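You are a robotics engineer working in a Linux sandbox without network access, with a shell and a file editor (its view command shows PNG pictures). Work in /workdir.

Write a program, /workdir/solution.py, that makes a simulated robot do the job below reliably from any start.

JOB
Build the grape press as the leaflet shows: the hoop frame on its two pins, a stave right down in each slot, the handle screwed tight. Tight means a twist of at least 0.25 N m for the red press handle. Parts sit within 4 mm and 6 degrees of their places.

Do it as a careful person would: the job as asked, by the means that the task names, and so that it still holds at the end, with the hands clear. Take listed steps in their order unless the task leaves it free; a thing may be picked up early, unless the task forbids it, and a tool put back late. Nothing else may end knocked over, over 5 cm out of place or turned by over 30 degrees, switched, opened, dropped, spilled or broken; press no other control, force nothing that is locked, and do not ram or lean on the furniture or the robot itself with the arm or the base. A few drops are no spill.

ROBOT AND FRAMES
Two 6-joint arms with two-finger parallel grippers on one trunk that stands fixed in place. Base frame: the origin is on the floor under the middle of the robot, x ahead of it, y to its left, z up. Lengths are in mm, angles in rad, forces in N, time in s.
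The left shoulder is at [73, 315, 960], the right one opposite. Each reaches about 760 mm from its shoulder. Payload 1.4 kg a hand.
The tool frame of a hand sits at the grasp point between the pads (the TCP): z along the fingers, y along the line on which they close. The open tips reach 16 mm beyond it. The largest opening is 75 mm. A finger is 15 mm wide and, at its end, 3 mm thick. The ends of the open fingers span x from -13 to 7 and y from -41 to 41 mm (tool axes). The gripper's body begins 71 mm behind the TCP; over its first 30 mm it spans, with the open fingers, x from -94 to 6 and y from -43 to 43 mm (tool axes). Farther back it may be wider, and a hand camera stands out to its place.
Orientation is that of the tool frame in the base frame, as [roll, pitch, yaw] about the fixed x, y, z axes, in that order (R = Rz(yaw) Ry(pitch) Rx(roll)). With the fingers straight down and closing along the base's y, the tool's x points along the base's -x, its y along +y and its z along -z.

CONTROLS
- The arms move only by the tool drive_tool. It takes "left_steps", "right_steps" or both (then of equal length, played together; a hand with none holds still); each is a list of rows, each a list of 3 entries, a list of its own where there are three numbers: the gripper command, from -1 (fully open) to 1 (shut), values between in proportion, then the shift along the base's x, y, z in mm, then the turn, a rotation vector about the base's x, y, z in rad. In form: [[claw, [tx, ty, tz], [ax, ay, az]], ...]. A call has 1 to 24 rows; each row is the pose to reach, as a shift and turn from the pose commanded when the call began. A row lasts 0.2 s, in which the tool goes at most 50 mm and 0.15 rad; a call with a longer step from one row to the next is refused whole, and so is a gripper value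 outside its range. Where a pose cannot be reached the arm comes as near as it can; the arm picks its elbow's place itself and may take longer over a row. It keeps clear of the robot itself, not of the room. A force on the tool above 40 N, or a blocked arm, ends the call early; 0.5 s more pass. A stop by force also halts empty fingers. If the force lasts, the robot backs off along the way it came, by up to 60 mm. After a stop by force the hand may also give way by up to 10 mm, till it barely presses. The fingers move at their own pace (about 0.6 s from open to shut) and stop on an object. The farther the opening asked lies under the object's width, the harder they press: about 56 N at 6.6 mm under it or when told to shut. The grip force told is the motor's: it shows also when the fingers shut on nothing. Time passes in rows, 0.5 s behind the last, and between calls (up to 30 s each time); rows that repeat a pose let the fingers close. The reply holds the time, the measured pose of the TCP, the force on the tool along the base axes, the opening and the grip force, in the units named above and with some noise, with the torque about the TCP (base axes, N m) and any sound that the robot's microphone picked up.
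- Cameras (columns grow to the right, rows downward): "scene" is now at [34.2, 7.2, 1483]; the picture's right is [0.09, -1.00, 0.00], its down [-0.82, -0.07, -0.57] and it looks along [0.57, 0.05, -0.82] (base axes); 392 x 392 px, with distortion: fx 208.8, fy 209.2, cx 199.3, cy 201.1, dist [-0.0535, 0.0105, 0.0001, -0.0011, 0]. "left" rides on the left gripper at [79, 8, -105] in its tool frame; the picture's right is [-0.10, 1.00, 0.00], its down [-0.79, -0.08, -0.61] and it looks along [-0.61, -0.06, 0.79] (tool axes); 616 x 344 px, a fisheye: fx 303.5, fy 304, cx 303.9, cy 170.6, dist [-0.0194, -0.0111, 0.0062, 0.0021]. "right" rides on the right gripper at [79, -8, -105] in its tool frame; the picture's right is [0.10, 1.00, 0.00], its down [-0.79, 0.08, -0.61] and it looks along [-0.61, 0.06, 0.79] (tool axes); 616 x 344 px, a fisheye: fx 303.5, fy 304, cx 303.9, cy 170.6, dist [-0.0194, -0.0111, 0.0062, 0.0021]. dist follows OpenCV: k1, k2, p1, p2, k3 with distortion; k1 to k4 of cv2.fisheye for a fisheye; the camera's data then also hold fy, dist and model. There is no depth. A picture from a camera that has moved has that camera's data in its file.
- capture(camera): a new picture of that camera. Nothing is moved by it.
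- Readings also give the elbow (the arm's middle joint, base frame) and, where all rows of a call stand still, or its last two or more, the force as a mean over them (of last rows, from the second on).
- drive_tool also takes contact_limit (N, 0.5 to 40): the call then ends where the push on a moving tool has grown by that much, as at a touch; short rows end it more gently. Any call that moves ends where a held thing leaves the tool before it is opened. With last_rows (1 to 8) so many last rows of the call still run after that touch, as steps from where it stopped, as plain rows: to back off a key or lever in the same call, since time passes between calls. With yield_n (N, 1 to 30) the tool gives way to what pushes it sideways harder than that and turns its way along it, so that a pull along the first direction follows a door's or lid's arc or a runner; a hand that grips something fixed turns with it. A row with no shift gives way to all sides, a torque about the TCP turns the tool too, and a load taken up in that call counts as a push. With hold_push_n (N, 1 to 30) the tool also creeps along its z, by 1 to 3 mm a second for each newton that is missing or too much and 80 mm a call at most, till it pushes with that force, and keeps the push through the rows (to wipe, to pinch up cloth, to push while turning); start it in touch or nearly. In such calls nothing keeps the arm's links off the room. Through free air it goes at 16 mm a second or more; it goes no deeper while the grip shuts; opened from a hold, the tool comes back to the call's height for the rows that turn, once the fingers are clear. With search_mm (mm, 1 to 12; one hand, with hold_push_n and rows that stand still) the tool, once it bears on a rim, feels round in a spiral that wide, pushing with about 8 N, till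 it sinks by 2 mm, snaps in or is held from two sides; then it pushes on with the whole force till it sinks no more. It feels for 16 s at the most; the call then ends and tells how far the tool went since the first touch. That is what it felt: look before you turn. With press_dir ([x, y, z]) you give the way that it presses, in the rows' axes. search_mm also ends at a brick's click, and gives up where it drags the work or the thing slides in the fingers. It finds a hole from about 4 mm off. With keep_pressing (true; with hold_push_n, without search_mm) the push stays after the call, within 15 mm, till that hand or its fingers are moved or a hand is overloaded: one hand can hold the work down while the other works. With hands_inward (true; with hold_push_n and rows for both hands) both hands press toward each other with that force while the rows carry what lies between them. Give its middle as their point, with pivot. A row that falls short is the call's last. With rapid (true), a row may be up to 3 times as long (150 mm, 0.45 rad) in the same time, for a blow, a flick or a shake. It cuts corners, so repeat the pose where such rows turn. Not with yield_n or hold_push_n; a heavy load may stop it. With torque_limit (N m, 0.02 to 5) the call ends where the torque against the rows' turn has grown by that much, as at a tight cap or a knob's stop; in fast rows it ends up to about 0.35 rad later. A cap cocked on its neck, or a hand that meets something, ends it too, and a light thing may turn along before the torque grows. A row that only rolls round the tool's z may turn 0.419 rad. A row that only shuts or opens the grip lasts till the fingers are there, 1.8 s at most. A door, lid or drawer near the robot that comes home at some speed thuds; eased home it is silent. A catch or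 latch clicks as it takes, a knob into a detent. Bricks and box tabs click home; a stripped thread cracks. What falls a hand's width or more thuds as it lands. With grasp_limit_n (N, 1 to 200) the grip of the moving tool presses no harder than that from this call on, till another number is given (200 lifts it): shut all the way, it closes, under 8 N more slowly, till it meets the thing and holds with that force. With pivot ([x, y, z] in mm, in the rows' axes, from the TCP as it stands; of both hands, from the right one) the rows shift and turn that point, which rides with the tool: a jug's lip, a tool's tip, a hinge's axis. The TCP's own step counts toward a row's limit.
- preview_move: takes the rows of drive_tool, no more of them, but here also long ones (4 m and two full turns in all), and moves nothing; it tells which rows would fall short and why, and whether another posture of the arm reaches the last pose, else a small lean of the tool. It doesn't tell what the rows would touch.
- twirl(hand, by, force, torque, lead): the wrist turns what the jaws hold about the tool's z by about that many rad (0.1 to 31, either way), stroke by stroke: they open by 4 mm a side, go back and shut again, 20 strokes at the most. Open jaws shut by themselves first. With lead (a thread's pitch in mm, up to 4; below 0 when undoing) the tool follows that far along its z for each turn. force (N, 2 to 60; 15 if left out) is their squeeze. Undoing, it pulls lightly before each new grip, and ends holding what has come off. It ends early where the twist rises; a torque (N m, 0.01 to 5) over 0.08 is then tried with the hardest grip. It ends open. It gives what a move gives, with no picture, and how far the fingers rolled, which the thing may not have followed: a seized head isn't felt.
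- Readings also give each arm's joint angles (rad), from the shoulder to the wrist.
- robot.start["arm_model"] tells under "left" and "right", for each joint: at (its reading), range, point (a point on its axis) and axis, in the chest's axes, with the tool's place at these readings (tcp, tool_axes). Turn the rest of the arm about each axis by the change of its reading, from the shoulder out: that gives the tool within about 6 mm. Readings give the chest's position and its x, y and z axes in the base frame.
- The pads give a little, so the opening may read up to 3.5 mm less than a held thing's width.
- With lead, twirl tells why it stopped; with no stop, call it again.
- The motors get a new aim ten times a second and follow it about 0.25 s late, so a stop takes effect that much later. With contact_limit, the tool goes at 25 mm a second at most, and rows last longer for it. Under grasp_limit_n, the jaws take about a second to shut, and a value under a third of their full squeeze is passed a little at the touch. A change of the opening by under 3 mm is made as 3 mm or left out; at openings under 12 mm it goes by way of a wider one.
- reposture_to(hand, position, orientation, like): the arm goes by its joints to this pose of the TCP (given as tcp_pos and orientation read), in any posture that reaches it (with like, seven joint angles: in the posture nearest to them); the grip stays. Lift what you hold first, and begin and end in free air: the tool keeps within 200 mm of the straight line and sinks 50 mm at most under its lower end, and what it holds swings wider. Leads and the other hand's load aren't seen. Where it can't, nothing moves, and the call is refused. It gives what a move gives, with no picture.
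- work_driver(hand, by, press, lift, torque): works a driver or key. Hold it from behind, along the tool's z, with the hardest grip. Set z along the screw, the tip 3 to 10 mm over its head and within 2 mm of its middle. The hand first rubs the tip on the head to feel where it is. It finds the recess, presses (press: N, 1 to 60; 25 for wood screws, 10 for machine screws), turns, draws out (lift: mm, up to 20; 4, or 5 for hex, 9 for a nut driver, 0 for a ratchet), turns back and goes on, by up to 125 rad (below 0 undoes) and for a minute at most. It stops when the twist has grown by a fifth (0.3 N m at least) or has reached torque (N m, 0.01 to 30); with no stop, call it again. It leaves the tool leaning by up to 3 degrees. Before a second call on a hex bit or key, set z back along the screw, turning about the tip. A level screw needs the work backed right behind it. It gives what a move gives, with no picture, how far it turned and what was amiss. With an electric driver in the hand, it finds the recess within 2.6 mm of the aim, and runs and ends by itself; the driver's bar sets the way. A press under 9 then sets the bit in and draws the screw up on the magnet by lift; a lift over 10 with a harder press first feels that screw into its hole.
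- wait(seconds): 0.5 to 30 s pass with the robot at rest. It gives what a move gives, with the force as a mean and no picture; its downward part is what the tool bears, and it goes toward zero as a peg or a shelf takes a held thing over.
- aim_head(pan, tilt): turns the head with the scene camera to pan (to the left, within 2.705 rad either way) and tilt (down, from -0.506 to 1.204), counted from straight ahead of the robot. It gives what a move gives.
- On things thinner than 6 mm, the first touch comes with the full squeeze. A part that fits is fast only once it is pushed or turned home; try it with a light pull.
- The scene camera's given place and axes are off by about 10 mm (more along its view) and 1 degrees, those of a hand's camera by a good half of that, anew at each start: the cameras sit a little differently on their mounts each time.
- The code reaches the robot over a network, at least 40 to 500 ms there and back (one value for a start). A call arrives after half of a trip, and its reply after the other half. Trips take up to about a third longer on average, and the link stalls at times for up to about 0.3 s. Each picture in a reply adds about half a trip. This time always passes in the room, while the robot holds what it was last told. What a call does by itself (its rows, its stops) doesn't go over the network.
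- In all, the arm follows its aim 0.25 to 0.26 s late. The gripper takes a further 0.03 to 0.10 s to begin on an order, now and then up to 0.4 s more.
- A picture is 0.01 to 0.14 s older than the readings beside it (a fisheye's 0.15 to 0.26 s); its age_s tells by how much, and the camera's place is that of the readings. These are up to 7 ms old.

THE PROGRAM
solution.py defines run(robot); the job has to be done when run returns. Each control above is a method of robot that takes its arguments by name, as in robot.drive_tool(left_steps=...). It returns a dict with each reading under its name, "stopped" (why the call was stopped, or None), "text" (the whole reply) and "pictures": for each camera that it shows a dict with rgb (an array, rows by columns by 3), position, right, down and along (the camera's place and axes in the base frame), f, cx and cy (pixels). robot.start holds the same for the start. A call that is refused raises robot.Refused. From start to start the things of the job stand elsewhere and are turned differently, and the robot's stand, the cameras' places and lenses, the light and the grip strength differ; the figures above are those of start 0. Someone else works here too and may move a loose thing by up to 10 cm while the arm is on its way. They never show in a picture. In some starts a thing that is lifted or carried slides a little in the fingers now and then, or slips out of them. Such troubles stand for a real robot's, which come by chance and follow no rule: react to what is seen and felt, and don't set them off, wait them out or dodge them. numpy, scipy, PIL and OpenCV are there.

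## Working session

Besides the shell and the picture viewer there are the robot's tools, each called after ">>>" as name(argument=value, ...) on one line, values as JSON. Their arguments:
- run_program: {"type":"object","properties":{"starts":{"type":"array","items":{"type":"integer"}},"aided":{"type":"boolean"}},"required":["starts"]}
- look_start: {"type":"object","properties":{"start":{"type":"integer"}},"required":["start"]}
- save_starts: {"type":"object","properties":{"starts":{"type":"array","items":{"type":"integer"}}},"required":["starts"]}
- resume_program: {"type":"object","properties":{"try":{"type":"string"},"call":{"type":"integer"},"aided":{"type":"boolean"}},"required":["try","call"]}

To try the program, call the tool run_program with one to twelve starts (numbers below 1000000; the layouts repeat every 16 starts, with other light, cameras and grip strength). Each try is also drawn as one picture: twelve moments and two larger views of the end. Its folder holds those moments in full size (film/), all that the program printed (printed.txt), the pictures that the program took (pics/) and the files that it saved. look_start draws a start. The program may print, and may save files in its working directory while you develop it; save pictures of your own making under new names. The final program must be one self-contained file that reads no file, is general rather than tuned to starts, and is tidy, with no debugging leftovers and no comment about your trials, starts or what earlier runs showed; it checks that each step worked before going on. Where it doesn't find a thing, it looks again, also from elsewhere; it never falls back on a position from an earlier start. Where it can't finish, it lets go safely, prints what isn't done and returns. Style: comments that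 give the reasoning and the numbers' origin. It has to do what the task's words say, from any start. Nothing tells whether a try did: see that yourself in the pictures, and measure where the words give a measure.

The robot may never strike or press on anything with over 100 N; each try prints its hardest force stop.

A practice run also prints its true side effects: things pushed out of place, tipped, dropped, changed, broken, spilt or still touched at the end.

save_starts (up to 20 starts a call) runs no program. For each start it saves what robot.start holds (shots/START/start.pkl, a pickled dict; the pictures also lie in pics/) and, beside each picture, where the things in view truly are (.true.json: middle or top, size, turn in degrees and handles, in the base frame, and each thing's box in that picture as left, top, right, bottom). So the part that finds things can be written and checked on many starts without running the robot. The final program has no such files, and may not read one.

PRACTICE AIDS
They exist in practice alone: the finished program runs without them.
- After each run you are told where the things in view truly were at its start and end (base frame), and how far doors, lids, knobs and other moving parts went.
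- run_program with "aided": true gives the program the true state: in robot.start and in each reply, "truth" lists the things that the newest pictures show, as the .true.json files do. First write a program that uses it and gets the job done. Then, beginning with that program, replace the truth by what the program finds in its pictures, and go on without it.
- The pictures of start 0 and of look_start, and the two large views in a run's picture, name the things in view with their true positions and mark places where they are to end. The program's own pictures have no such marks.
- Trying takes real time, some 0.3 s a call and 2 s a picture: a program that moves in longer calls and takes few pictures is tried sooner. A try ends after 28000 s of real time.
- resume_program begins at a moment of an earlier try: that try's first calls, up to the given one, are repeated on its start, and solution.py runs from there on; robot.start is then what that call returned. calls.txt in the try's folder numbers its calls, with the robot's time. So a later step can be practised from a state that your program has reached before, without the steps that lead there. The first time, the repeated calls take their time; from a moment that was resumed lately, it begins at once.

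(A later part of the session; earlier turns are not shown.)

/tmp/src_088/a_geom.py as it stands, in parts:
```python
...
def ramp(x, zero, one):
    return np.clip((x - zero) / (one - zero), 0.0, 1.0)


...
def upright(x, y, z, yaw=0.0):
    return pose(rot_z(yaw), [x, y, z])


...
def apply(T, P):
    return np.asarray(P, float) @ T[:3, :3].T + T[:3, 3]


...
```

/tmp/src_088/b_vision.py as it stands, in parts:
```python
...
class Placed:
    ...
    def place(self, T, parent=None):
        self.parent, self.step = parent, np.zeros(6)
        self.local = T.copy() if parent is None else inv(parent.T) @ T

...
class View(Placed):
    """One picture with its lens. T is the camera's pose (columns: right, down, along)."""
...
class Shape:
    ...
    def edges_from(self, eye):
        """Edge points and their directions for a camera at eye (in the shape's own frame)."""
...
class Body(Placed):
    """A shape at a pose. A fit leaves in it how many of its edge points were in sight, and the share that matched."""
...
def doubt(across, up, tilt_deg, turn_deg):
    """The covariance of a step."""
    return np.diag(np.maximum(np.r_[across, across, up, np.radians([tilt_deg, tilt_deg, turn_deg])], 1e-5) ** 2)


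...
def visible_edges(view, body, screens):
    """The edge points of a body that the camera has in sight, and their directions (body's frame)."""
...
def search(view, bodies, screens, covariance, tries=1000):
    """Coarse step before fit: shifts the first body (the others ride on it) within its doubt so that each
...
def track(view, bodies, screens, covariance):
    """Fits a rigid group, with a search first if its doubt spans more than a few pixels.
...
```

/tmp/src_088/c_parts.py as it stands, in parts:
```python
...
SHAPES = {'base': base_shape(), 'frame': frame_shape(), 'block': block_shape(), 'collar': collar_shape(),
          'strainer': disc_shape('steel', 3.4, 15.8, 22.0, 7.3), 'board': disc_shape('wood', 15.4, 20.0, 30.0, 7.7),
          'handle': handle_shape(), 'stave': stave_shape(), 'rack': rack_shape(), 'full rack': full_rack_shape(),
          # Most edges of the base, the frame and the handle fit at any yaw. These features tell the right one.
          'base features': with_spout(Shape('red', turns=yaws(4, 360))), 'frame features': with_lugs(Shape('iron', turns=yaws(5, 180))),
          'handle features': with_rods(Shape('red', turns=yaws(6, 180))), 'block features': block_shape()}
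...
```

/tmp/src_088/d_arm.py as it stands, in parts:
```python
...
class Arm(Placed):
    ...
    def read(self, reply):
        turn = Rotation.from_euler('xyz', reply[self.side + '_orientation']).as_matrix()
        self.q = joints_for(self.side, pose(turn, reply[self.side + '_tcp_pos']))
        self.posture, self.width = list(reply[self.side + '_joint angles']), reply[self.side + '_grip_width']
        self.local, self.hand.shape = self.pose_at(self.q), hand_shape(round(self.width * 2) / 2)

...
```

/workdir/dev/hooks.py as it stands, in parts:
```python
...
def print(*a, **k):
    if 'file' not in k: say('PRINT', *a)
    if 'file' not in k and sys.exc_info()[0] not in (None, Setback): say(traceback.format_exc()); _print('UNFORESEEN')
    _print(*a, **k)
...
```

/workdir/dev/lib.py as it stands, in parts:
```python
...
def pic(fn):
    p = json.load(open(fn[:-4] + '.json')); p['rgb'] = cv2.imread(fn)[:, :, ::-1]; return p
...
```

```bash
cd /workdir; cat src/d_arm.py
```

```text
# ----------------------------------------------------------------------------------------------
# An arm: what its readings mean, and how to move it truly
# ----------------------------------------------------------------------------------------------

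STIFFNESS = np.array([80e3, 80e3, 80e3, 10e3, 10e3, 10e3])  # N mm per rad of a joint's lag, from lag against force
# By how much friction holds each joint behind its command, turning backward and forward, as measured at rest.
LAGS = np.array([[-3.0, -13.0, -9.0, -1.0, -5.5, -5.0], [4.0, 11.5, 2.5, 4.5, 4.5, 3.0]]) * 1e-3
RUN_UP = np.array([10.0, 0.0, 0.0, 0.0, 9.0, 9.0]) * 1e-3  # more than the backlash of the joints that bear no weight
# An arm's errors, sized from comparing its readings with its camera: the six joints' zeros; the sag of three joints;
# two links' lengths and the sideways offset; a step at the tool; a step at the shoulder; and a rest that is local.
REST_ERROR = np.array([0.5, 0.5, 0.5, 2e-3, 2e-3, 2e-3])
ERROR_SIZE = np.r_[0.01, 0.02, 0.02, 0.055, 0.025, 0.035, 0.01, 0.01, 0.01, 3.0, 3.0, 3.0,
                   1.0, 1.0, 3.0, 6e-3, 6e-3, 1e-3, 12.0, 6.0, 7.0, 8e-3, 8e-3, 1e-3, REST_ERROR]
NO_WRENCH = np.zeros(6)


class Setback(Exception):
    """A step did not work; it can be tried again."""


def wrench_of(force, lever=(0.0, 0.0, 0.0)):
    """The wrench of a force that acts lever away from the TCP."""
    return np.r_[force, np.cross(lever, force)]


def true_pose(side, q, errors):
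    upper, fore, hand = np.sin(np.cumsum(q[1:4]) - [0.0, FOREARM_BEND, 0.0])
    q = q + errors[:6]
    q[1:4] += errors[6:9] * [0.6 * upper + 0.4 * fore, fore, hand]  # sag grows with the weight's lever
    elbow, wrist, T = links(side, q)
    shoulder = ARM_AXIS[side] + rot_z(q[0]) @ SHOULDER
    T[:3, 3] += errors[9:12] @ [(elbow - shoulder) / UPPER_ARM, (wrist - elbow) / FOREARM, toward(q[0] + np.pi / 2)]
    T = shifted(T @ moved(np.eye(4), errors[12:18]), -shoulder)
    return moved(shifted(moved(np.eye(4), errors[18:24]) @ T, shoulder), errors[24:])


class Arm(Placed):
    """T is the tool's true pose as far as it is known. Paths are lists of joint angles, one for each row."""

    def __init__(self, robot, side, on_reply):
        self.robot, self.side, self.on_reply = robot, side, on_reply
        self.axis, self.errors = ARM_AXIS[side], np.zeros(len(ERROR_SIZE))
        self.parent, self.step, self.lags, self.turned = None, np.zeros(6), LAGS.copy(), np.zeros(6)
        self.load, self.claw, self.q = None, -1.0, None
        self.hand = Body('hand', hand_shape(OPEN), np.eye(4))
        self.hand.parent = self
        self.read(robot.start)
        self.forget()

    def read(self, reply):
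        turn = Rotation.from_euler('xyz', reply[self.side + '_orientation']).as_matrix()
        self.q = joints_for(self.side, pose(turn, reply[self.side + '_tcp_pos']))
        self.posture, self.width = list(reply[self.side + '_joint angles']), reply[self.side + '_grip_width']
        self.local, self.hand.shape = self.pose_at(self.q), hand_shape(round(self.width * 2) / 2)

    def distance(self, points):
        """From the arm's upright axis."""
        return np.linalg.norm(np.asarray(points)[..., :2] - self.axis[:2], axis=-1)

    def pose_at(self, q):
        return true_pose(self.side, q, self.errors)

    def slopes(self):
        return slopes(lambda errors: true_pose(self.side, self.q, errors), self.errors)

    def correct(self, change):
        self.errors = self.errors + change
        self.local = self.pose_at(self.q)

    def solve(self, T, rounds=3):
        """The joint readings at which the tool truly has the pose T."""
        told = T
        for _ in range(rounds):
            q = joints_for(self.side, told)
            told = T @ inv(self.pose_at(q)) @ forward(self.side, q)
        return joints_for(self.side, told)

    def forget(self):
        """Rows count from the pose last commanded, which is unknown at first, after a stop and after a push by force."""
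        self.aim, self.led, self.commanded, self.in_step = self.q, self.q, forward(self.side, self.q), False

    def resync(self):
        """Makes the commanded pose known again, if need be: it becomes the present one, which also ends any push."""
        if not self.in_step:
            self.forget()
            turn = Rotation.from_matrix(self.commanded[:3, :3]).as_euler('xyz')
            with contextlib.suppress(self.robot.Refused):
                self.on_reply(self.robot.reposture_to(hand=self.side, position=self.commanded[:3, 3].tolist(),
                                                      orientation=turn.tolist(), like=self.posture))
                self.in_step = True

    def drive(self, steps, **options):
        """Plays rows of shift and turn with the present grip."""
        rows = [[self.claw, step[:3].tolist(), step[3:].tolist()] for step in steps]
        try:
            reply = self.robot.drive_tool(**{self.side + '_steps': rows}, **options)
        except self.robot.Refused as refusal:
            raise Setback(f'a move of the {self.side} arm was refused: {refusal}') from refusal
        self.on_reply(reply)
        # A row that falls short also ends the call; only the text tells of that.
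        trouble = reply['stopped'] or next((line for line in reply['text'].splitlines() if 'out of reach' in line), None)
        if trouble or options:
            self.forget()
        if trouble:
            raise Setback(trouble)

    def send(self, poses):
        """Plays commanded poses, with more rows between them where a step would be too long."""
        rows, last = [], self.commanded
        for T in poses:
            step = step_between(last, T)
            n = int(max(np.linalg.norm(step[:3]) / 48.0, np.linalg.norm(step[3:]) / 0.145)) + 1
            rows += [moved(last, step * (k + 1) / n) for k in range(n)]
            last = T
        for part in np.array_split(np.array(rows), (len(rows) + 23) // 24):
            self.drive([step_between(self.commanded, T) for T in part])
            self.commanded = part[-1]

    def lead(self, q, wrench):
        """How far the joints' commands must lead for the tool to exert the wrench and bear its load."""
        if self.load is not None:
            lever = self.pose_at(q)[:3, :3] @ apply(self.load.local, self.load.shape.box.mean(0))
            wrench = wrench + wrench_of(WEIGHTS[self.load.name] * UP, lever)
        return slopes(lambda angles: forward(self.side, angles), q).T @ wrench / STIFFNESS if wrench.any() else 0.0

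    def follow(self, path, wrench=NO_WRENCH, hold=1):
        """Goes along the path, each joint led by its lag. The wrench may be one for each row."""
        poses = []
        for q, exerted in zip(path, np.broadcast_to(wrench, (len(path), 6))):
            led = q + self.lead(q, exerted)
            change, self.aim, self.led = led - self.led, q, led
            back = (change * self.turned < 0.0) & (np.abs(change) > 6e-4)
            self.turned = np.where(back, change, self.turned + np.copysign(change, self.turned))  # since it last reversed
            lag = np.where(self.turned < 0.0, *self.lags)
            lag[1] *= 0.1 + 0.9 * self.distance(forward(self.side, q)[:3, 3]) / 480.0  # grows with the load
            poses.append(forward(self.side, np.clip(led + lag, LOWEST - RESERVE, HIGHEST + RESERVE)))
        self.send(poses + poses[-1:] * hold)

    def learn_lags(self):
        """To be called at rest in free air. The joints stick and slip, so one miss counts only in part."""
        ran = np.abs(self.turned) > np.where(RUN_UP > 0.0, 0.005, 0.05)
        miss = self.aim - self.q
        miss[1:4] -= miss[2] * np.array([-0.5, 1.0, -0.5])  # noise in the readings, where it hardly moves the tool
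        self.lags[(self.turned >= 0.0).astype(int), np.arange(6)] += 0.25 * ran * np.clip(miss, -0.006, 0.006)
        self.lags = np.clip(self.lags, LAGS - 0.005, LAGS + 0.005)

    def insist(self, most=3.0):
        """Brings the tool to the height aimed at, against a sticking shoulder or with up to most N on what is under it."""
        force, give = 0.0, np.sum(slopes(lambda q: forward(self.side, q), self.aim)[2] ** 2 / STIFFNESS)  # mm a newton
        while abs(self.shortfall()[2]) > 1.8 and abs(force) < most:
            force += np.sign(force or self.shortfall()[2]) * np.clip(abs(self.shortfall()[2]) / give, 0.6, most - abs(force) + 0.01)
            self.follow([self.aim], wrench_of(force * UP), hold=0)
            if force * self.shortfall()[2] < 0.0:
                break

    def shortfall(self):
        return self.pose_at(self.aim)[:3, 3] - self.at

    def line(self, T, pace):
        """The path straight from the pose aimed at to T, at up to pace mm a row."""
        start = self.pose_at(self.aim)
        step = step_between(start, T)
        n = int(max(np.linalg.norm(step[:3]), 300.0 * np.linalg.norm(step[3:])) / pace) + 1
        return [self.solve(moved(start, step * (k + 1) / n)) for k in range(n)]

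    def slide(self, by, pace=12.0, insist=0.0):
        """Shifts the tool straight; returns by how much it falls short, as a vector."""
        self.follow(self.line(shifted(self.pose_at(self.aim), by), pace))
        self.insist(insist)
        return self.shortfall()

    def swing(self, point, turn):
        """Turns the tool about the upright through the point."""
        about = upright(*point)
        self.follow(self.line(spun(about, turn) @ inv(about) @ self.pose_at(self.aim), 7.0))

    def wiggle(self, point):
        """Swings to and fro till what has jammed under the tool sinks."""
        for turn in (0.045, -0.09, 0.045):
            if self.shortfall()[2] < -8.0:
                self.swing(point, turn)
        return self.shortfall()

    def settle(self, T, path=(), rounds=5):
        """Comes to rest at T in free air, ready to go straight down from there.

        The three sideways joints always come from the same side, so their backlash repeats. Sinking leaves
        them as they are, so the run-up is repeated till they stand right."""
        q = self.solve(T)
        for tries in range(rounds):
            if tries == 3:  # a miss that lasts may lie in the commanded pose
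                self.in_step = False
                self.resync()
            self.follow([*path] + [q - share * RUN_UP for share in (1.0, 1.0, 0.6, 0.3, 0.0)])
            if np.linalg.norm((T[:3, 3] - self.at) / [12.0, 12.0, 30.0]) > 1.0:  # more than friction and sag explain
                self.in_step = False
                raise Setback(f'the {self.side} arm did not get to its place')
            self.learn_lags()
            path, miss = (), step_between(self.pose_at(np.where(RUN_UP > 0.0, self.q, q)), T)
            if np.linalg.norm(miss[:3]) < 0.8 and np.linalg.norm(miss[3:]) < 0.006:
                break
        if self.shortfall()[2] > 3.0:
            self.insist()

    def rise(self, height):
        """Goes straight up by the height, or as far as the joints allow."""
        path = self.line(shifted(self.pose_at(self.aim), height * UP), 15.0)
        self.follow([self.aim, *itertools.takewhile(lambda q: leeway(q) > min(leeway(self.aim) - 0.01, 0.02), path)])

    def aim_grip(self, width):
        """Sets the opening for the rows to come; 0 holds with the full force."""
        self.claw = float(np.clip(1.0 - 2.0 * width / OPEN, -1.0, 1.0))

    def open_to(self, width):
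        self.aim_grip(width)
        self.send([self.commanded] * 2)
```

```bash
cd /workdir; cp /tmp/solution_088.py solution.py; sed -n 1,260p src/e_world.py
```

```text
# ----------------------------------------------------------------------------------------------
# What is where
# ----------------------------------------------------------------------------------------------

class Filter:
    """One Kalman filter over the errors of everything that is placed. A picture measures one thing against another."""

    def __init__(self):
        self.P, self.slots = np.zeros((0, 0)), {}

    def reset(self, member, covariance):
        """Gives a member a fresh doubt about its place on its parent."""
        if member not in self.slots:
            self.slots[member] = slice(len(self.P), len(self.P) + len(covariance))
            self.P = block_diag(self.P, covariance)
        slot = self.slots[member]
        self.P[slot, :] = self.P[:, slot] = 0.0
        self.P[slot, slot] = covariance

    def drop(self, member):
        gone = self.slots.pop(member, slice(0, 0))
        self.P, size = np.delete(np.delete(self.P, gone, 0), gone, 1), gone.stop - gone.start
        self.slots = {other: slot if slot.start < gone.start else slice(slot.start - size, slot.stop - size) for other, slot in self.slots.items()}

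    def widen(self, member, covariance):
        self.P[self.slots[member], self.slots[member]] += covariance

    def own_doubt(self, member):
        return self.P[self.slots[member], self.slots[member]]

    def relative(self, body, other):
        """The steps of the body against the other per unit of each error, and their covariance."""
        H = np.zeros((6, len(self.P)))
        for sign, member in ((1.0, body), (-1.0, other)):
            while member is not None:
                if member in self.slots:
                    lever = np.eye(6)
                    lever[:3, 3:] = np.cross(np.eye(3), body.at - member.at).T
                    H[:, self.slots[member]] += sign * lever @ member.slopes()
                member = member.parent
        return H, H @ self.P @ H.T + doubt(0.15, 0.15, 0.05, 0.05)

    def absorb(self, H, before, step, after):
        """Takes in a measured step that has narrowed the covariance from before to after."""
        gain = np.linalg.solve(before, H @ self.P).T
        self.P = self.P - gain @ (before - after) @ gain.T
        self.P = (self.P + self.P.T) / 2
        change = gain @ step
        for member, slot in self.slots.items():
            member.correct(change[slot])

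    def drift(self, arm, kept):
        """An arm's local error is partly another after it has moved."""
        rest = slice(self.slots[arm].stop - 6, self.slots[arm].stop)
        self.P[rest, :] *= kept
        self.P[:, rest] *= kept
        self.P[rest, rest] += np.diag((1.0 - kept ** 2) * REST_ERROR ** 2)
        arm.correct(np.r_[np.zeros(len(ERROR_SIZE) - 6), (kept - 1.0) * arm.errors[-6:]])


LOOSE = ('base', 'rack', 'frame', 'board', 'strainer', 'block', 'block', 'block', 'collar', 'handle')  # large ones first
SMALL = ('strainer', 'board', 'block', 'collar', 'handle')
ENOUGH_POINTS = 35  # fewer edge points than this match by chance too often
PROP_DOUBT = doubt(0.0, 2.0, 2.0, 0.0)  # what is added for a stave that doesn't lie flat
WOOD_MATCH = 0.6  # where a stave or a block is missing, its neighbours' edges still match up to half of its own


def doubt_in_fingers(part, held, slide, swing, give):
    """The covariance of a part that is held at this pose. It can slide and swing along the pads; across them
    they give a little, though not to a light stave."""
    give *= 0.15 if part.kind == 'stave' else 1.0
    return carried(np.diag([slide, 0.35, slide, give, swing, give]) ** 2, held[:3, 3] - PINCH)


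def propped(T, eye, angle):
    """The pose of a lying stave with one end raised by the angle toward the eye, from where it then looks much the same."""
    foot = apply(T, [-STAVE_LENGTH / 2, 0.0, 0.0])
    along = Rotation.from_rotvec(angle * unit(np.cross(T[:3, 0], eye - foot))).apply(T[:3, 0])
    return pose(rot_z(bearing(along)) @ rot_y(-np.arcsin(along[2])), foot + along * STAVE_LENGTH / 2)


def is_propped(T):
    return T[2, 0] > 0.01


def guesses(kind, T, view):
    """The poses that a part may have whose footprint shows at T."""
    if kind == 'lying stave' and view.fisheye:  # one end may have come to rest on the pan or the rack
        return [T] + [propped(spun(T, turn), view.at, angle) for turn in BOTH_WAYS for angle in np.arange(0.25, 1.0, 0.12)]
    return [spun(T, turn) for turn in {'lying collar': yaws(20, 360), 'lying handle': BOTH_WAYS}.get(kind, (0.0,))]


class World:
    """The two arms, their cameras and the parts."""

    def __init__(self, robot):
        self.robot, self.filter, self.bodies, self.eyes, self.teal = robot, Filter(), [], {}, {}
        self.arms = [Arm(robot, side, self.note) for side in ARM_AXIS]
        self.ahead = robot.start['head pan, tilt'][0]  # the head starts out facing the job
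        self.tops, self.top_view = {'table': np.zeros((0, 2)), 'teal': np.zeros((0, 2))}, None
        self.sure, self.ghosts = set(), []  # bodies that a hand's camera has confirmed, and ones it has disproved
        self.unturned = set()  # bodies whose features have yet to tell their yaw
        self.wanted, self.dropped = LOOSE, set()  # the names of the parts to be sought on the table, and of those that have had a fall
        self.lean = LEANS[0]  # the tilt of the fingers that is preferred
        self.lenient = False  # whether a search has just failed
        for arm in self.arms:
            self.filter.reset(arm, np.diag(ERROR_SIZE ** 2))
            # Large as the single errors are, they leave the tool within some millimetres of its reading.
            H, before = self.filter.relative(arm, None)
            self.filter.absorb(H, before, np.zeros(6), np.linalg.inv(np.linalg.inv(before) + np.linalg.inv(doubt(7.0, 7.0, 90, 90))))

    def note(self, reply):
        for arm in self.arms:
            before = arm.q
            arm.read(reply)
            way = np.linalg.norm(arm.q - before)
            if way > 0.003:
                self.filter.drift(arm, 0.9 * np.exp(-way / 0.8))

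    def all(self, name):
        return [body for body in self.bodies if body.name == name]

    def one(self, name):
        return self.all(name)[0]

    def put(self, body, T, parent, covariance):
        """Notes a body's new place."""
        if body not in self.bodies:
            self.bodies.append(body)
        body.place(T, parent)
        self.filter.reset(body, covariance)
        self.sure.discard(body)

    def forget(self, body):
        self.bodies = [other for other in self.bodies if not other.rides_on(body)]
        self.filter.drop(body)

    def screens(self):
        return self.bodies + [arm.hand for arm in self.arms]

    def capture(self, arm=None):
        """A picture from an arm's camera, or from the head's."""
        name = arm.side if arm else 'scene'
        reply = self.robot.capture(camera=name)
        view = View(reply['pictures'][name], self.teal.get(name))
        self.teal.setdefault(name, view.teal)
        told = inv(forward(name, arm.q)) @ view.given if arm else view.given
        if name not in self.eyes:
            self.eyes[name] = Placed()
            self.eyes[name].place(arm.T @ told if arm else told, arm)
            axes = np.kron(np.eye(2), told[:3, :3])  # a camera's given place errs most along its view
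            self.filter.reset(self.eyes[name], axes @ (doubt(4.0, 9.0, 0.4, 0.4) if arm else doubt(10.0, 16.0, 0.9, 0.9)) @ axes.T)
        view.place(self.eyes[name].T, self.eyes[name])
        return view

    def try_fit(self, view, group):
        """The share of a rigid group's edges that can be matched, and what the filter would learn from that."""
        H, before = self.filter.relative(group[0], view)
        match, after = track(view, group, self.screens(), before)
        step, group[0].step = group[0].step, np.zeros(6)
        return match * (sum(body.seen for body in group) >= 15), (H, before, step, after)

    def loosen(self, body, view):
        """Allows for a mishap: a load that slid or swung between the pads, a thing nudged, an arm off its model."""
        if body.parent is view.parent.parent and body.kind == 'stave':  # the holding hand's camera cannot tell a swing
            self.filter.widen(body, block_diag(16.0 * np.outer(body.local[:3, 2], body.local[:3, 2]), np.zeros((3, 3))))
        elif body.parent in self.arms:
            self.filter.widen(body, doubt_in_fingers(body, body.local, 4.0, 0.14, 0.02))
        else:
            self.filter.widen(body, doubt(3.0, 0.0, 0.0, 1.5) if body.parent is None else doubt(1.0, 3.0, 1.5, 4.0))
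            if body.parent is None and view.parent.parent is not None:
                self.filter.widen(view.parent.parent, block_diag(np.zeros((len(ERROR_SIZE) - 6,) * 2), doubt(2.5, 1.5, 0.2, 0.2)))

    def measure(self, view, group):
        """Fits a rigid group and, if enough of its edges match, learns from it. Returns whether they did.
        A good fit matches 0.55 to 1 of them, a chance one about 0.3."""
        match, lesson = self.try_fit(view, group)
        # A stave in the rack seldom leans, and a looser fit would take the edges of the one behind it for its own.
        if match < (WOOD_MATCH if group[0].parent in self.all('rack') else 0.85) and group[0] in self.filter.slots:
            kept = self.filter.P.copy()
            self.loosen(group[0], view)
            looser = self.try_fit(view, group)
            if looser[0] > max(match, 0.4) + 0.06:
                match, lesson = looser
            else:
                self.filter.P = kept
        group[0].match = match
        if match > 0.4:
            self.filter.absorb(*lesson)
        return match > 0.4

    def measure_mount(self, view, hand):
        """Open fingers show how a camera sits on its mount. Over 0.8 of their edges match; half, if only one finger is found."""
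        kept = self.filter.P.copy()
        for _ in range(3):
            match, lesson = self.try_fit(view, [hand])
            if match > 0.7:
                return self.filter.absorb(*lesson)
            self.filter.widen(view.parent, 2.0 * self.filter.own_doubt(view.parent))
        self.filter.P = kept

    def group(self, body):
        """The body, and what rides on it at a well-known place."""
        riders = [other for other in self.bodies if other is not body and other.rides_on(body)]
        return [body] + [other for other in riders if np.trace(self.filter.own_doubt(other)[:3, :3]) < 12.0]

    def in_sight(self, view, body, share, riders=2):
        """Whether more than that share of the edge points are in sight, of the body itself or of so many of its riders."""
        shows = (len(visible_edges(view, part, self.screens())[0]) > share * len(part.shape.edges_from(apply(inv(part.T), view.at))[0])
                 for part in self.group(body))
        return next(shows) or riders in itertools.accumulate(shows)

    def look(self, arm, *singles, hanging=0.0):
        """Takes a picture and learns from all that stands near on the table, then from each of the singles, which
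        may hang that far over their places. What has moved is sought round about. Returns the view and what was seen."""
        view = self.capture(arm)
        if arm and arm.width > OPEN - 1.0:
            self.measure_mount(view, arm.hand)
        near = [body for body in self.standing()
                if (arm is None or np.linalg.norm(body.at - view.at) < 620.0) and self.in_sight(view, body, 0.12, riders=1)]
        near.sort(key=lambda body: -body.shape.box[1, 0] / np.linalg.norm(body.at - view.at))
        groups = {body: [b for b in self.group(body) if b is body or b not in singles] for body in near}
        places = {body: apply(inv(view.T), body.at) for body in near
                  if (body not in singles or len(self.lies(view, body)) == 1) and self.measure(view, groups[body])}
        for body, was in places.items():
            off = np.linalg.norm(apply(inv(view.T), body.at) - was)
            if off > 0.012 * np.linalg.norm(was):  # a later fit has found the camera to be elsewhere
                self.filter.widen(body, doubt(off, 0.0, 0.0, 1.0))
                self.measure(view, groups[body])
        seen = [body for body in near
                if body in places or (self.in_sight(view, body, 0.25) and self.locate(view, body, body.at, 130.0))]
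        for body in singles:
            if body.parent is not None:
                self.find_height(view, body, hanging)
                if (self.orient(view, body) if body in self.unturned else self.measure(view, [body])) and body.seen >= ENOUGH_POINTS:
                    seen.append(body)
            elif body in self.unturned and body in seen and not self.orient(view, body):
                seen.remove(body)
        if arm:
            self.sure.update(body for body in seen if body in singles or (body.match > 0.55 and self.in_sight(view, body, 0.3)))
        return view, seen

    def find_height(self, view, body, most):
        """Lifts a body, by up to most, if it fits clearly better there. Upright edges alone would fit at any height."""
        home, lifts, matches = body.T, np.arange(0.0, most, 6.0), []
        for lift in lifts:
            body.place(shifted(home, lift * UP), body.parent)
            matches.append(self.try_fit(view, [body])[0] * (lift == 0.0 or body.seen >= 50))
        better = len(lifts) and max(matches) > max(matches[0] + 0.1, 0.7)
        body.place(shifted(home, lifts[np.argmax(matches)] * UP) if better else home, body.parent)

    def lies(self, view, body):
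        """The ways in which a body may lie on the table, as far as the view can tell them apart."""
        if body.name in ('collar', 'handle') and body.name in self.dropped and view.fisheye:
            return [way + body.name for way in ('', 'lying ', 'upturned ')]
        return ['lying stave' if body.name == 'stave' else body.kind]

    def gap_beside(self, body):
```

```bash
cd /workdir; sed -n 260,400p src/e_world.py; cat dev/replay.py; cat /tmp/t314.py
```

```text
    def gap_beside(self, body):
        """How far a body is from the nearest other thing on the table."""
        return min(other.shape.distance(apply(inv(other.T) @ body.T, body.shape.points)).min() for other in self.standing() if other is not body)

    def likeliest(self, view, body, riders, middle, radius):
        """Seeks a body on the table by its colour, and checks the likely places by their edges. Returns the best: (match, pose)."""
        group, screens = [body] + riders, [other for other in self.screens() if not other.rides_on(body)]
        # At the table's edge, a grey part stands out from the floor behind it only half as well as from the top.
        former, best, merit = body.T, (0.0, None), 0.1 if self.lenient else 0.2
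        rough = doubt(9.0, 1.5, 0.4, 7.0)
        shape = SHAPES['full rack'] if body.kind == 'rack' and len(riders) > 8 else body.shape
        for score, T in find(view, shape, screens + self.ghosts * (not view.fisheye), middle, radius, self.table()):
            for guess in guesses(body.kind, T, view):
                body.place(guess)
                search(view, group, screens + group, doubt(16.0, 1.5, 0.4, 8.0) if len(body.shape.points) > 200 else rough)
                match = track(view, group, screens + group, rough / 9.0 + PROP_DOUBT * is_propped(guess))[0]
                rests = not is_propped(guess) or abs(self.gap_beside(body)) < 4.0
                if rests and match > (0.6 if view.fisheye and body.name in (*SMALL, 'stave') else 0.45) and score * match > merit:
                    best, merit = (match, body.T if is_propped(guess) else upright(*body.at[:2], TABLE_Z, body.yaw)), score * match
        body.place(former)
        return best

    def locate(self, view, body, middle, radius):
        """Seeks a body within the radius of the middle, in each way that it may lie. Returns whether it is found."""
        riders = [other for other in self.bodies if other is not body and other.rides_on(body)]
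        found = [(0.0, None, body.kind)]
        for kind in self.lies(view, body):
            body.kind, body.shape = kind, SHAPES[kind]
            found.append((*self.likeliest(view, body, riders, middle, radius), kind))
        _, best, kind = max(found, key=lambda entry: entry[0])
        body.kind, body.shape = kind, SHAPES[kind]
        if best is None:
            return False
        self.put(body, best, None, doubt(12.0, 0.2, 0.05, 6.0) + PROP_DOUBT * is_propped(best))
        H, before = self.filter.relative(body, view)
        self.filter.absorb(H, before, np.zeros(6), np.linalg.inv(np.linalg.inv(before) + np.linalg.inv(doubt(3.0, 6.0, 90, 90))))
        self.measure(view, [body] + riders)
        if body.kind in ('base', 'frame'):
            self.unturned.add(body)
        return True

    def orient(self, view, body):
        """Tries a body's features at every yaw. If one stands out, the body is turned to it. Returns whether it was."""
        shape, former, yaws_found, merits = SHAPES[body.kind + ' features'], body.T, [], []
        slight = doubt(0.7, 0.3, 0.1, 0.4 * np.degrees(shape.turns[1]))
        for turn in shape.turns:
            body.place(spun(former, turn), body.parent)
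            features = Body('features', shape, body.T)
            # A block is wood on wood, so only its edges tell, and half of them match anyhow.
            contrast = (track(view, [features], self.screens(), slight)[0] ** 3 if body.kind == 'block'
                        else search(view, [features], self.screens(), slight, tries=60))
            if contrast > 0.1:
                fit(view, [features], self.screens(), slight, 2.0)
            yaws_found.append(features.yaw)
            merits.append(contrast * features.match * ramp(features.seen, 0.0, 25.0))
        best = np.argmax(merits)
        others = np.abs(wrap(shape.turns - shape.turns[best], shape.turns[-1] + shape.turns[1])) > 0.3
        if merits[best] < 0.15 + 1.5 * np.max(merits * others):  # in plain sight they give about 0.5, at a wrong yaw under 0.1
            body.place(former, body.parent)
            return False
        body.place(spun(former, yaws_found[best] - bearing(former[:3, 0])), body.parent)
        self.filter.reset(body, doubt(4.0, 0.2, 0.05, 3.0) if body.parent is None else doubt(0.5, 2.5, 0.7, 3.0))
        self.unturned.discard(body)
        return self.measure(view, self.group(body))

    def survey_view(self):
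        """A picture from the head's camera. It adds to two outlines: of all that may be the table top, and of what surely is."""
        view = self.top_view = self.capture()
        for stuff, known in self.tops.items():
            plain = cv2.morphologyEx((view.stuff[stuff] > 0.6).astype(np.uint8), cv2.MORPH_OPEN, np.ones((3, 3)))
            labels = cv2.connectedComponents(cv2.dilate(plain, np.ones((2, 2))))[1] * plain
            top = np.argmax(np.bincount(labels.ravel(), (view.stuff['teal'] * plain).ravel()))  # a sunlit floor may make a larger patch
            self.tops[stuff] = hull(np.r_[known, np.argwhere(labels == top)[:, ::-1]])
        return view

    def table(self, surely=False):
        """The table top's outline, by the head camera's place as it is now known."""
        return self.top_view.on_level(self.tops['teal' if surely else 'table'], TABLE_Z)

    def standing(self):
        return [body for body in self.bodies if body.parent is None]

    def missing(self):
        return list((Counter(self.wanted) - Counter(body.name for body in self.bodies)).elements())

    def discover(self, view):
        """Seeks all that hasn't been found yet."""
        for kind in self.missing():
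            middle = self.one('base').at if self.all('base') else 550.0 * toward(self.ahead)
            body = Body(kind, SHAPES[kind], np.eye(4))
            staves = [Body('stave', SHAPES['stave'], pocket, body) for pocket in POCKETS if kind == 'rack']
            self.bodies += staves
            if self.locate(view, body, middle, 800.0 if self.lenient else 640.0):
                for stave in staves:
                    self.put(stave, stave.T, body, doubt(0.8, 0.3, 1.0, 2.0))
            else:
                self.forget(body)


# ----------------------------------------------------------------------------------------------
# Keeping clear
# ----------------------------------------------------------------------------------------------

def eased(rows):
    """Shares of a way that takes so many rows at full pace. It ends slowly, for the arm trails and would cut corners."""
    return 0.5 - 0.5 * np.cos(np.linspace(0.0, np.pi, int(1.3 * rows) + 3 if rows > 1e-4 else 0)[1:])


def off_trunk(P):
    """How far points lie from the robot's own plinth and the arms' posts. The sizes are from preview_move, with 10 mm added."""
    x, y, z = P[:, 0], np.abs(P[:, 1]), P[:, 2]
    return np.minimum(np.max([x - 184.0, y - 448.0, z - 859.0], 0), np.maximum(np.hypot(x - 60.0, y - 300.0) - 62.0, z - 993.0))


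class Room:
    """What stands in an arm's way at this moment."""
    AMPLE = 25.0  # gaps are told up to this

    def __init__(self, world, arm, ignore=()):
        self.arm = arm
        self.things = [body for body in world.screens() if not any(body.rides_on(other) for other in (arm, *ignore))]
        self.backs = [inv(body.T) for body in self.things]
        self.middles = np.reshape([body.middle for body in self.things], (-1, 3))
        self.radii = np.array([np.linalg.norm(np.ptp(body.shape.box, axis=0)) / 2 for body in self.things])

    def gap(self, T, width, load=None):
        """The least gap around the hand at the pose T, around a load that it holds, and around the forearm."""
        spheres = hand_spheres(round(width))
        if load is not None:
            points = apply(load.local, load.shape.points[::2])
            spheres = np.r_[spheres, np.c_[points, np.zeros(len(points))]]
        forearm = np.linspace(*links(self.arm.side, joints_for(self.arm.side, T))[:2], 9)
        P, radii = apply(T, spheres[:, :3]), spheres[:, 3]
        return min(self.gap_around(P, radii), np.min(off_trunk(P) - radii), self.gap_around(forearm, np.full(9, 50.0)))

    def gap_around(self, P, radii):
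        gap = min(self.AMPLE, np.min(P[:, 2] - radii) - TABLE_Z)
        low, high = (P - radii[:, None]).min(0), (P + radii[:, None]).max(0)
        apart = np.linalg.norm(self.middles - np.clip(self.middles, low, high), axis=1) - self.radii
        for k in np.flatnonzero(apart < gap):
            shape, local = self.things[k].shape, apply(self.backs[k], P)
# replays a run's survey offline on its recorded pictures: python dev/replay.py 080_start265
import sys; sys.path.insert(0,'/workdir/dev')
import off; from off import *
G=off.__dict__
run_=sys.argv[1]; s=int(run_.split('start')[1])
files=sorted(glob.glob(f'/workdir/runs/{run_}/pics/*.json'),key=lambda f:int(os.path.basename(f).split('_')[0]))
files=[f for f in files if 'true' not in f and not os.path.basename(f).startswith('000')]
def mount(name):
    s=1 if name=='left' else -1
    R=np.c_[[-0.10*s,1,0],[-0.79,-0.08*s,-0.61],[-0.61,-0.06*s,0.79]]; u,_,vt=np.linalg.svd(R); return pose(u@vt,[79,8*s,-105])
def send(self,poses):
    before=self.q
    self.commanded=poses[-1]; self.q=self.aim; self.local=self.pose_at(self.q); self.width=(1-self.claw)*37.5
    self.hand.shape=hand_shape(round(self.width*2)/2)
    way=np.linalg.norm(self.q-before)
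    if way>0.003: job.world.filter.drift(self,0.9*np.exp(-way/0.8))
Arm.send=send; Arm.resync=lambda s:None; Arm.settle=off._settle; Arm.follow=off._follow
class Done(BaseException): pass
class R:
    start=pickle.load(open(f'/workdir/shots/{s%16}/start.pkl','rb')); Refused=KeyError
    @staticmethod
    def capture(camera):
        f=files.pop(0); name=f.split('_')[-1][:-5]; print('   ---',os.path.basename(f))
        if name!=camera: print('DIVERGED: wanted',camera); raise Done
        p=pic_of(f)
        if name!='scene':
            a=[a for a in job.arms if a.side==name][0]; q=joints_for(name,View(p,None).given@inv(mount(name)))
            print('   off plan',np.abs(q-a.q).max().round(2)); a.q=a.aim=q; a.local=a.pose_at(q)
        return {'pictures':{name:p}}
G['say']=lambda *a:print(*a)
DEV['robot']=Spy(Fake())
job=Job(R)
try: job.survey()
except Done: pass
for b in job.world.standing(): print(b.kind,b.at.round(),b in job.world.sure,round(b.match,2))
print(job.world.table().round())
exec(open('/workdir/dev/lib.py').read())
r='/workdir/runs/087_start314/pics/'
v0=View(pic(sorted(glob.glob(r+'0*_scene.png'))[1]))
def outline(view):
    out={}
    for stuff in ('table','teal'):
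        plain = cv2.morphologyEx((view.stuff[stuff] > 0.6).astype(np.uint8), cv2.MORPH_OPEN, np.ones((3, 3)))
        labels = cv2.connectedComponents(cv2.dilate(plain, np.ones((2, 2))))[1] * plain
        top = np.argmax(np.bincount(labels.ravel(), (view.stuff['teal'] * plain).ravel()))
        out[stuff]=view.on_level(hull(np.argwhere(labels == top)[:, ::-1]),TABLE_Z)
    return out
top=outline(v0); print(top['table'][:,:2].round().tolist())
tl=View(pic(r+'231_left.png')).teal
for n,teal in (('277_scene',v0.teal),('353_left',tl),('359_left',tl)):
    v=View(pic(r+n+'.png'),teal)
    for mid,rad in (((458,-4),640),((458,-4),800),((399,636),60)):
        res=find(v,SHAPES['frame'],[],np.array([*mid,740.]),rad,top['table'])
        print(n,rad,[(round(s,2),T[:2,3].round().tolist()) for s,T in res])
    for dx,dy in ((0,0),(15,10),(-10,-15)):
        b=Body('frame',SHAPES['frame'],upright(399+dx,636+dy,740,np.radians(-72)))
        search(v,[b],[b],doubt(16.0, 1.5, 0.4, 8.0)); m=track(v,[b],[b],doubt(9.0, 1.5, 0.4, 7.0)/9)[0]
        print('   edges',round(m,2),b.at.round())
    cv2.imwrite(f'/tmp/{n}.png',np.hstack([draw(v,[b],[b],1),cv2.cvtColor((v.stuff['iron']*255).astype(np.uint8)[::-1,::-1] if v.fisheye else (v.stuff['iron']*255).astype(np.uint8),cv2.COLOR_GRAY2BGR)]))
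a=cv2.imread('/tmp/277_scene.png');b=cv2.imread('/tmp/353_left.png')
cv2.imwrite('/workdir/dev/m.png',np.vstack([cv2.resize(a,None,fx=1232/784,fy=1232/784)[200:480,:1232],b]))
```

```bash
cd /workdir; grep -n "features" src/c_parts.py; cat > /tmp/t347.py <<'E'
exec(open('/workdir/dev/lib.py').read())
r='/workdir/runs/089_start347/pics/'
tl=View(pic(r+'217_left.png')).teal
for n,(x,y) in (('217_left',(655,157)),('222_left',(707,118)),('224_left',(707,118)),('227_left',(707,118))):
    v=View(pic(r+n+'.png'),tl)
    b=Body('frame',SHAPES['frame'],upright(x,y,740,np.radians(-97)))
    search(v,[b],[b],doubt(16.0, 10, 3, 3.0)); m=track(v,[b],[b],doubt(9.0, 5, 2, 3.0)/4)[0]
    share=len(visible_edges(v,b,[b])[0])/len(b.shape.edges_from(apply(inv(b.T),v.at))[0])
    print(n,'match',round(m,2),b.at.round(),np.degrees(b.yaw).round(),'share',round(share,2))
    shape,former=SHAPES['frame features'],b.T; out=[]
    slight = doubt(0.7, 0.3, 0.1, 0.4 * np.degrees(shape.turns[1]))
    for turn in shape.turns:
        b.place(former@upright(0,0,0,turn)); f=Body('features',shape,b.T)
        c=search(v,[f],[b],slight,tries=60)
        if c>0.1: fit(v,[f],[b],slight,2.0)
        out.append('%d:%.2f/%d'%(round(np.degrees(turn)),c*f.match*ramp(f.seen,0,25),f.seen))
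    print('  ',' '.join(out))
E
python /tmp/t347.py
```

```text
157:          # Most edges of the base, the frame and the handle fit at any yaw. These features tell the right one.
158:          'base features': with_spout(Shape('red', turns=yaws(4, 360))), 'frame features': with_lugs(Shape('iron', turns=yaws(5, 180))),
159:          'handle features': with_rods(Shape('red', turns=yaws(6, 180))), 'block features': block_shape()}
217_left match 0.59 [662. 154. 738.] -97.0 share 0.63
   0:0.51/87 5:0.54/70 10:0.00/0 15:0.00/0 20:-0.00/0 25:-0.00/0 30:-0.00/0 35:0.00/0 40:0.00/0 45:0.03/10 50:0.00/0 55:0.00/0 60:0.00/0 65:0.00/0 70:0.00/0 75:0.00/0 80:0.00/0 85:0.00/0 90:0.00/0 95:0.00/0 100:0.08/6 105:0.02/11 110:0.00/0 115:0.00/0 120:0.08/45 125:0.03/47 130:0.00/0 135:0.00/0 140:0.00/0 145:0.02/65 150:0.02/74 155:0.01/66 160:0.00/0 165:-0.00/0 170:0.00/0 175:0.54/75
222_left match 0.74 [716. 119. 739.] -97.0 share 0.44
   0:0.00/0 5:0.00/0 10:0.00/0 15:0.00/0 20:0.00/0 25:0.00/0 30:0.00/0 35:0.00/0 40:0.00/0 45:0.00/0 50:0.00/0 55:0.00/0 60:0.00/0 65:0.00/0 70:0.00/0 75:0.00/0 80:0.00/0 85:0.00/0 90:0.00/0 95:0.00/0 100:0.00/0 105:0.00/0 110:-0.00/0 115:-0.00/0 120:-0.00/0 125:0.00/0 130:0.00/0 135:0.00/0 140:-0.00/0 145:0.00/0 150:0.09/18 155:0.15/25 160:0.13/26 165:0.00/0 170:0.00/0 175:0.00/0
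224_left match 0.8 [715. 120. 738.] -98.0 share 0.34
   0:0.00/0 5:0.00/0 10:0.00/0 15:0.00/0 20:0.00/0 25:0.00/0 30:0.00/0 35:0.00/0 40:0.00/0 45:0.00/0 50:0.00/0 55:0.00/0 60:0.00/0 65:0.00/0 70:0.00/0 75:0.00/0 80:0.00/0 85:0.00/0 90:0.00/0 95:0.00/0 100:0.00/0 105:0.00/0 110:0.00/0 115:0.00/0 120:0.00/0 125:0.00/0 130:0.00/0 135:0.00/0 140:0.00/0 145:0.00/0 150:0.00/0 155:0.00/0 160:0.00/0 165:0.00/0 170:0.00/0 175:0.00/0
227_left match 0.73 [715. 120. 742.] -98.0 share 0.35
   0:0.00/0 5:0.00/0 10:0.00/0 15:0.00/0 20:0.00/0 25:0.00/0 30:0.00/0 35:0.00/0 40:0.00/0 45:0.00/0 50:0.00/0 55:0.00/0 60:0.00/0 65:0.00/0 70:0.00/0 75:0.00/0 80:0.00/0 85:0.00/0 90:0.00/0 95:0.00/0 100:0.00/0 105:0.00/0 110:0.00/0 115:0.00/0 120:0.00/0 125:0.00/0 130:0.00/0 135:0.00/0 140:0.06/31 145:0.03/30 150:0.00/0 155:0.00/0 160:0.00/0 165:0.00/0 170:0.00/0 175:0.02/8
```

```bash
cd /workdir; sed -n '400,$p' src/e_world.py; grep -n "def leeway" -A4 src/a_geom.py; grep -n "LOWEST\b.*=\|RESERVE =\|HIGHEST.*=" src/a_geom.py; grep -n "def joints_for" -A26 src/a_geom.py
```

```text
            shape, local = self.things[k].shape, apply(self.backs[k], P)
            near = np.max(np.maximum(shape.box[0] - local, local - shape.box[1]), 1) - radii < gap
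            if near.any():
                gap = min(gap, np.min(shape.distance(local[near]) - radii[near]))
        return gap

    def raised(self, q, level):
        """The joints with the tool lifted to the level, and drawn in as far as that needs."""
        T = forward(self.arm.side, q)
        if T[2, 3] >= level:
            return q
        for inward in np.arange(0.0, 200.0, 10.0):
            up = joints_for(self.arm.side, shifted(T, (level - T[2, 3]) * UP - inward * toward(q[0])))
            if up[2] > LOWEST[2] + 0.05:
                break
        return np.clip(up, LOWEST, HIGHEST)

    def low_stretch(self, goal, width, pace=35.0):
        """The first part of the way to the goal's joints, at the present height, up to 30 mm before that gets tight."""
        arm, start = self.arm, forward(self.arm.side, self.arm.aim)

        def at(share):
            T = forward(arm.side, arm.aim + (goal - arm.aim) * share)
            return joints_for(arm.side, shifted(T, (start[2, 3] - T[2, 3]) * UP))

        def clear(share):
            return leeway(at(share)) > 0.02 and self.gap(arm.pose_at(at(share)), width, arm.load) > 22.0

        far = np.linalg.norm(forward(arm.side, at(1.0))[:3, 3] - start[:3, 3]) + 1.0
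        last = max(max(itertools.takewhile(clear, np.linspace(0.0, 1.0, 41)), default=0.0) - 30.0 / far, 0.0)
        return [arm.aim] + [at(last * share) for share in eased(max(last * far / pace, np.abs(at(last) - arm.aim).max() / 0.11))]

    def route(self, goal, width, pace=35.0):
        """A clear path to the goal's joints: up, across by the joints at the lowest level that is free, and down.
        If there is none, the margin shrinks; rather than stay stuck, the soft arm may even brush something."""
        arm = self.arm
        ends = [arm.pose_at(q) for q in (arm.aim, goal)]
        tight = [min(0.6 * gap, gap) - 1.5 for gap in (self.gap(T, width, arm.load) for T in ends)]
        low = [forward(arm.side, q)[2, 3] for q in (arm.aim, goal)]
        for margin, level in itertools.product((1.0, 0.4, -0.15), TABLE_Z + np.array([0.0, 100.0, 150.0, 200.0, 240.0, 280.0, 320.0, 360.0])):
            start, end = self.raised(arm.aim, level), self.raised(goal, level)
            far = np.linalg.norm(step_between(forward(arm.side, start), forward(arm.side, end))[:3])
            path = ([self.raised(arm.aim, z) for z in low[0] + (level - low[0]) * eased((level - low[0]) / pace)]
                    + [start + (end - start) * share for share in eased(max(far / pace, np.abs(end - start).max() / 0.11))]
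                    + [self.raised(goal, z) for z in level + (low[1] - level) * eased((level - low[1]) / pace)])
            between = [(a + b) / 2 for a, b in zip(path, path[1:])]
            for T in map(arm.pose_at, path[::-1] + between):
                # Near the ends, and straight over them, the gap may be somewhat smaller than it is there.
                away = [np.linalg.norm((T[:3, 3] - end[:3, 3]) * [0.2, 0.2, 0.01]) for end in ends]
                if self.gap(T, width, arm.load) < min(margin * 18.0, *np.add(tight, away) - 3.0 * (1.0 - margin)):
                    break
            else:
                return path
        raise Setback(f'no clear way for the {arm.side} arm')
173:def leeway(q):
174-    """How far the nearest joint is from its limit."""
175-    return min(np.min(q - LOWEST), np.min(HIGHEST - q))
176-
177-
138:LOWEST = np.array([-2.5, -1.5, FOREARM_BEND + 0.32, -1.53, -1.53, -2.05])  # the elbow keeps 7 mm of reach in hand
139:HIGHEST = np.array([2.5, 2.0, 3.0, 1.53, 1.53, 2.05])
140:RESERVE = np.array([0.03, 0.03, 0.13, 0.025, 0.025, 0.025])  # by how much a command may lie beyond these
159:def joints_for(side, T):
160-    """The joint angles for a tool pose. Beyond reach, the elbow comes out straight."""
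161-    wrist = apply(T, WRIST) - ARM_AXIS[side]
162-    azimuth = bearing(wrist)
163-    M = rot_z(-azimuth) @ T[:3, :3] @ DOWN
164-    lean, yaw, roll = np.arctan2(M[0, 2], M[2, 2]), -np.arcsin(np.clip(M[1, 2], -1, 1)), np.arctan2(M[1, 0], M[1, 1])
165-    out = np.hypot(wrist[0], wrist[1]) + WRIST_LINK * np.sin(lean) - SHOULDER[0]
166-    up = wrist[2] + WRIST_LINK * np.cos(lean) - SHOULDER[2]
167-    bend = np.arccos(np.clip((out ** 2 + up ** 2 - UPPER_ARM ** 2 - FOREARM ** 2) / (2 * UPPER_ARM * FOREARM), -1, 1))
168-    shoulder = np.arctan2(out, up) - np.arctan2(FOREARM * np.sin(bend), UPPER_ARM + FOREARM * np.cos(bend))
169-    elbow = bend + FOREARM_BEND
170-    return np.array([azimuth, shoulder, elbow, lean + np.pi - shoulder - elbow, yaw, roll])
171-
172-
173-def leeway(q):
174-    """How far the nearest joint is from its limit."""
175-    return min(np.min(q - LOWEST), np.min(HIGHEST - q))
176-
177-
178-def slopes(function, x):
179-    """The steps of a pose per unit of each entry of x, as columns."""
180-    T = function(x)
181-    return np.array([step_between(T, function(x + 1e-4 * e)) for e in np.eye(len(x))]).T / 1e-4
```

```bash
cd /workdir; python dev/pv.py 089_start334 561 593 1 0.8 5; python - <<'E'
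import cv2,numpy as np,glob
a=cv2.imread('/workdir/dev/m.png'); f=cv2.imread('/workdir/runs/089_start334/film.png')[600:]
f=cv2.resize(f,None,fx=a.shape[1]/f.shape[1],fy=a.shape[1]/f.shape[1])
cv2.imwrite('/workdir/dev/m.png',np.vstack([a,f]))
E
```

```text
156 156
```

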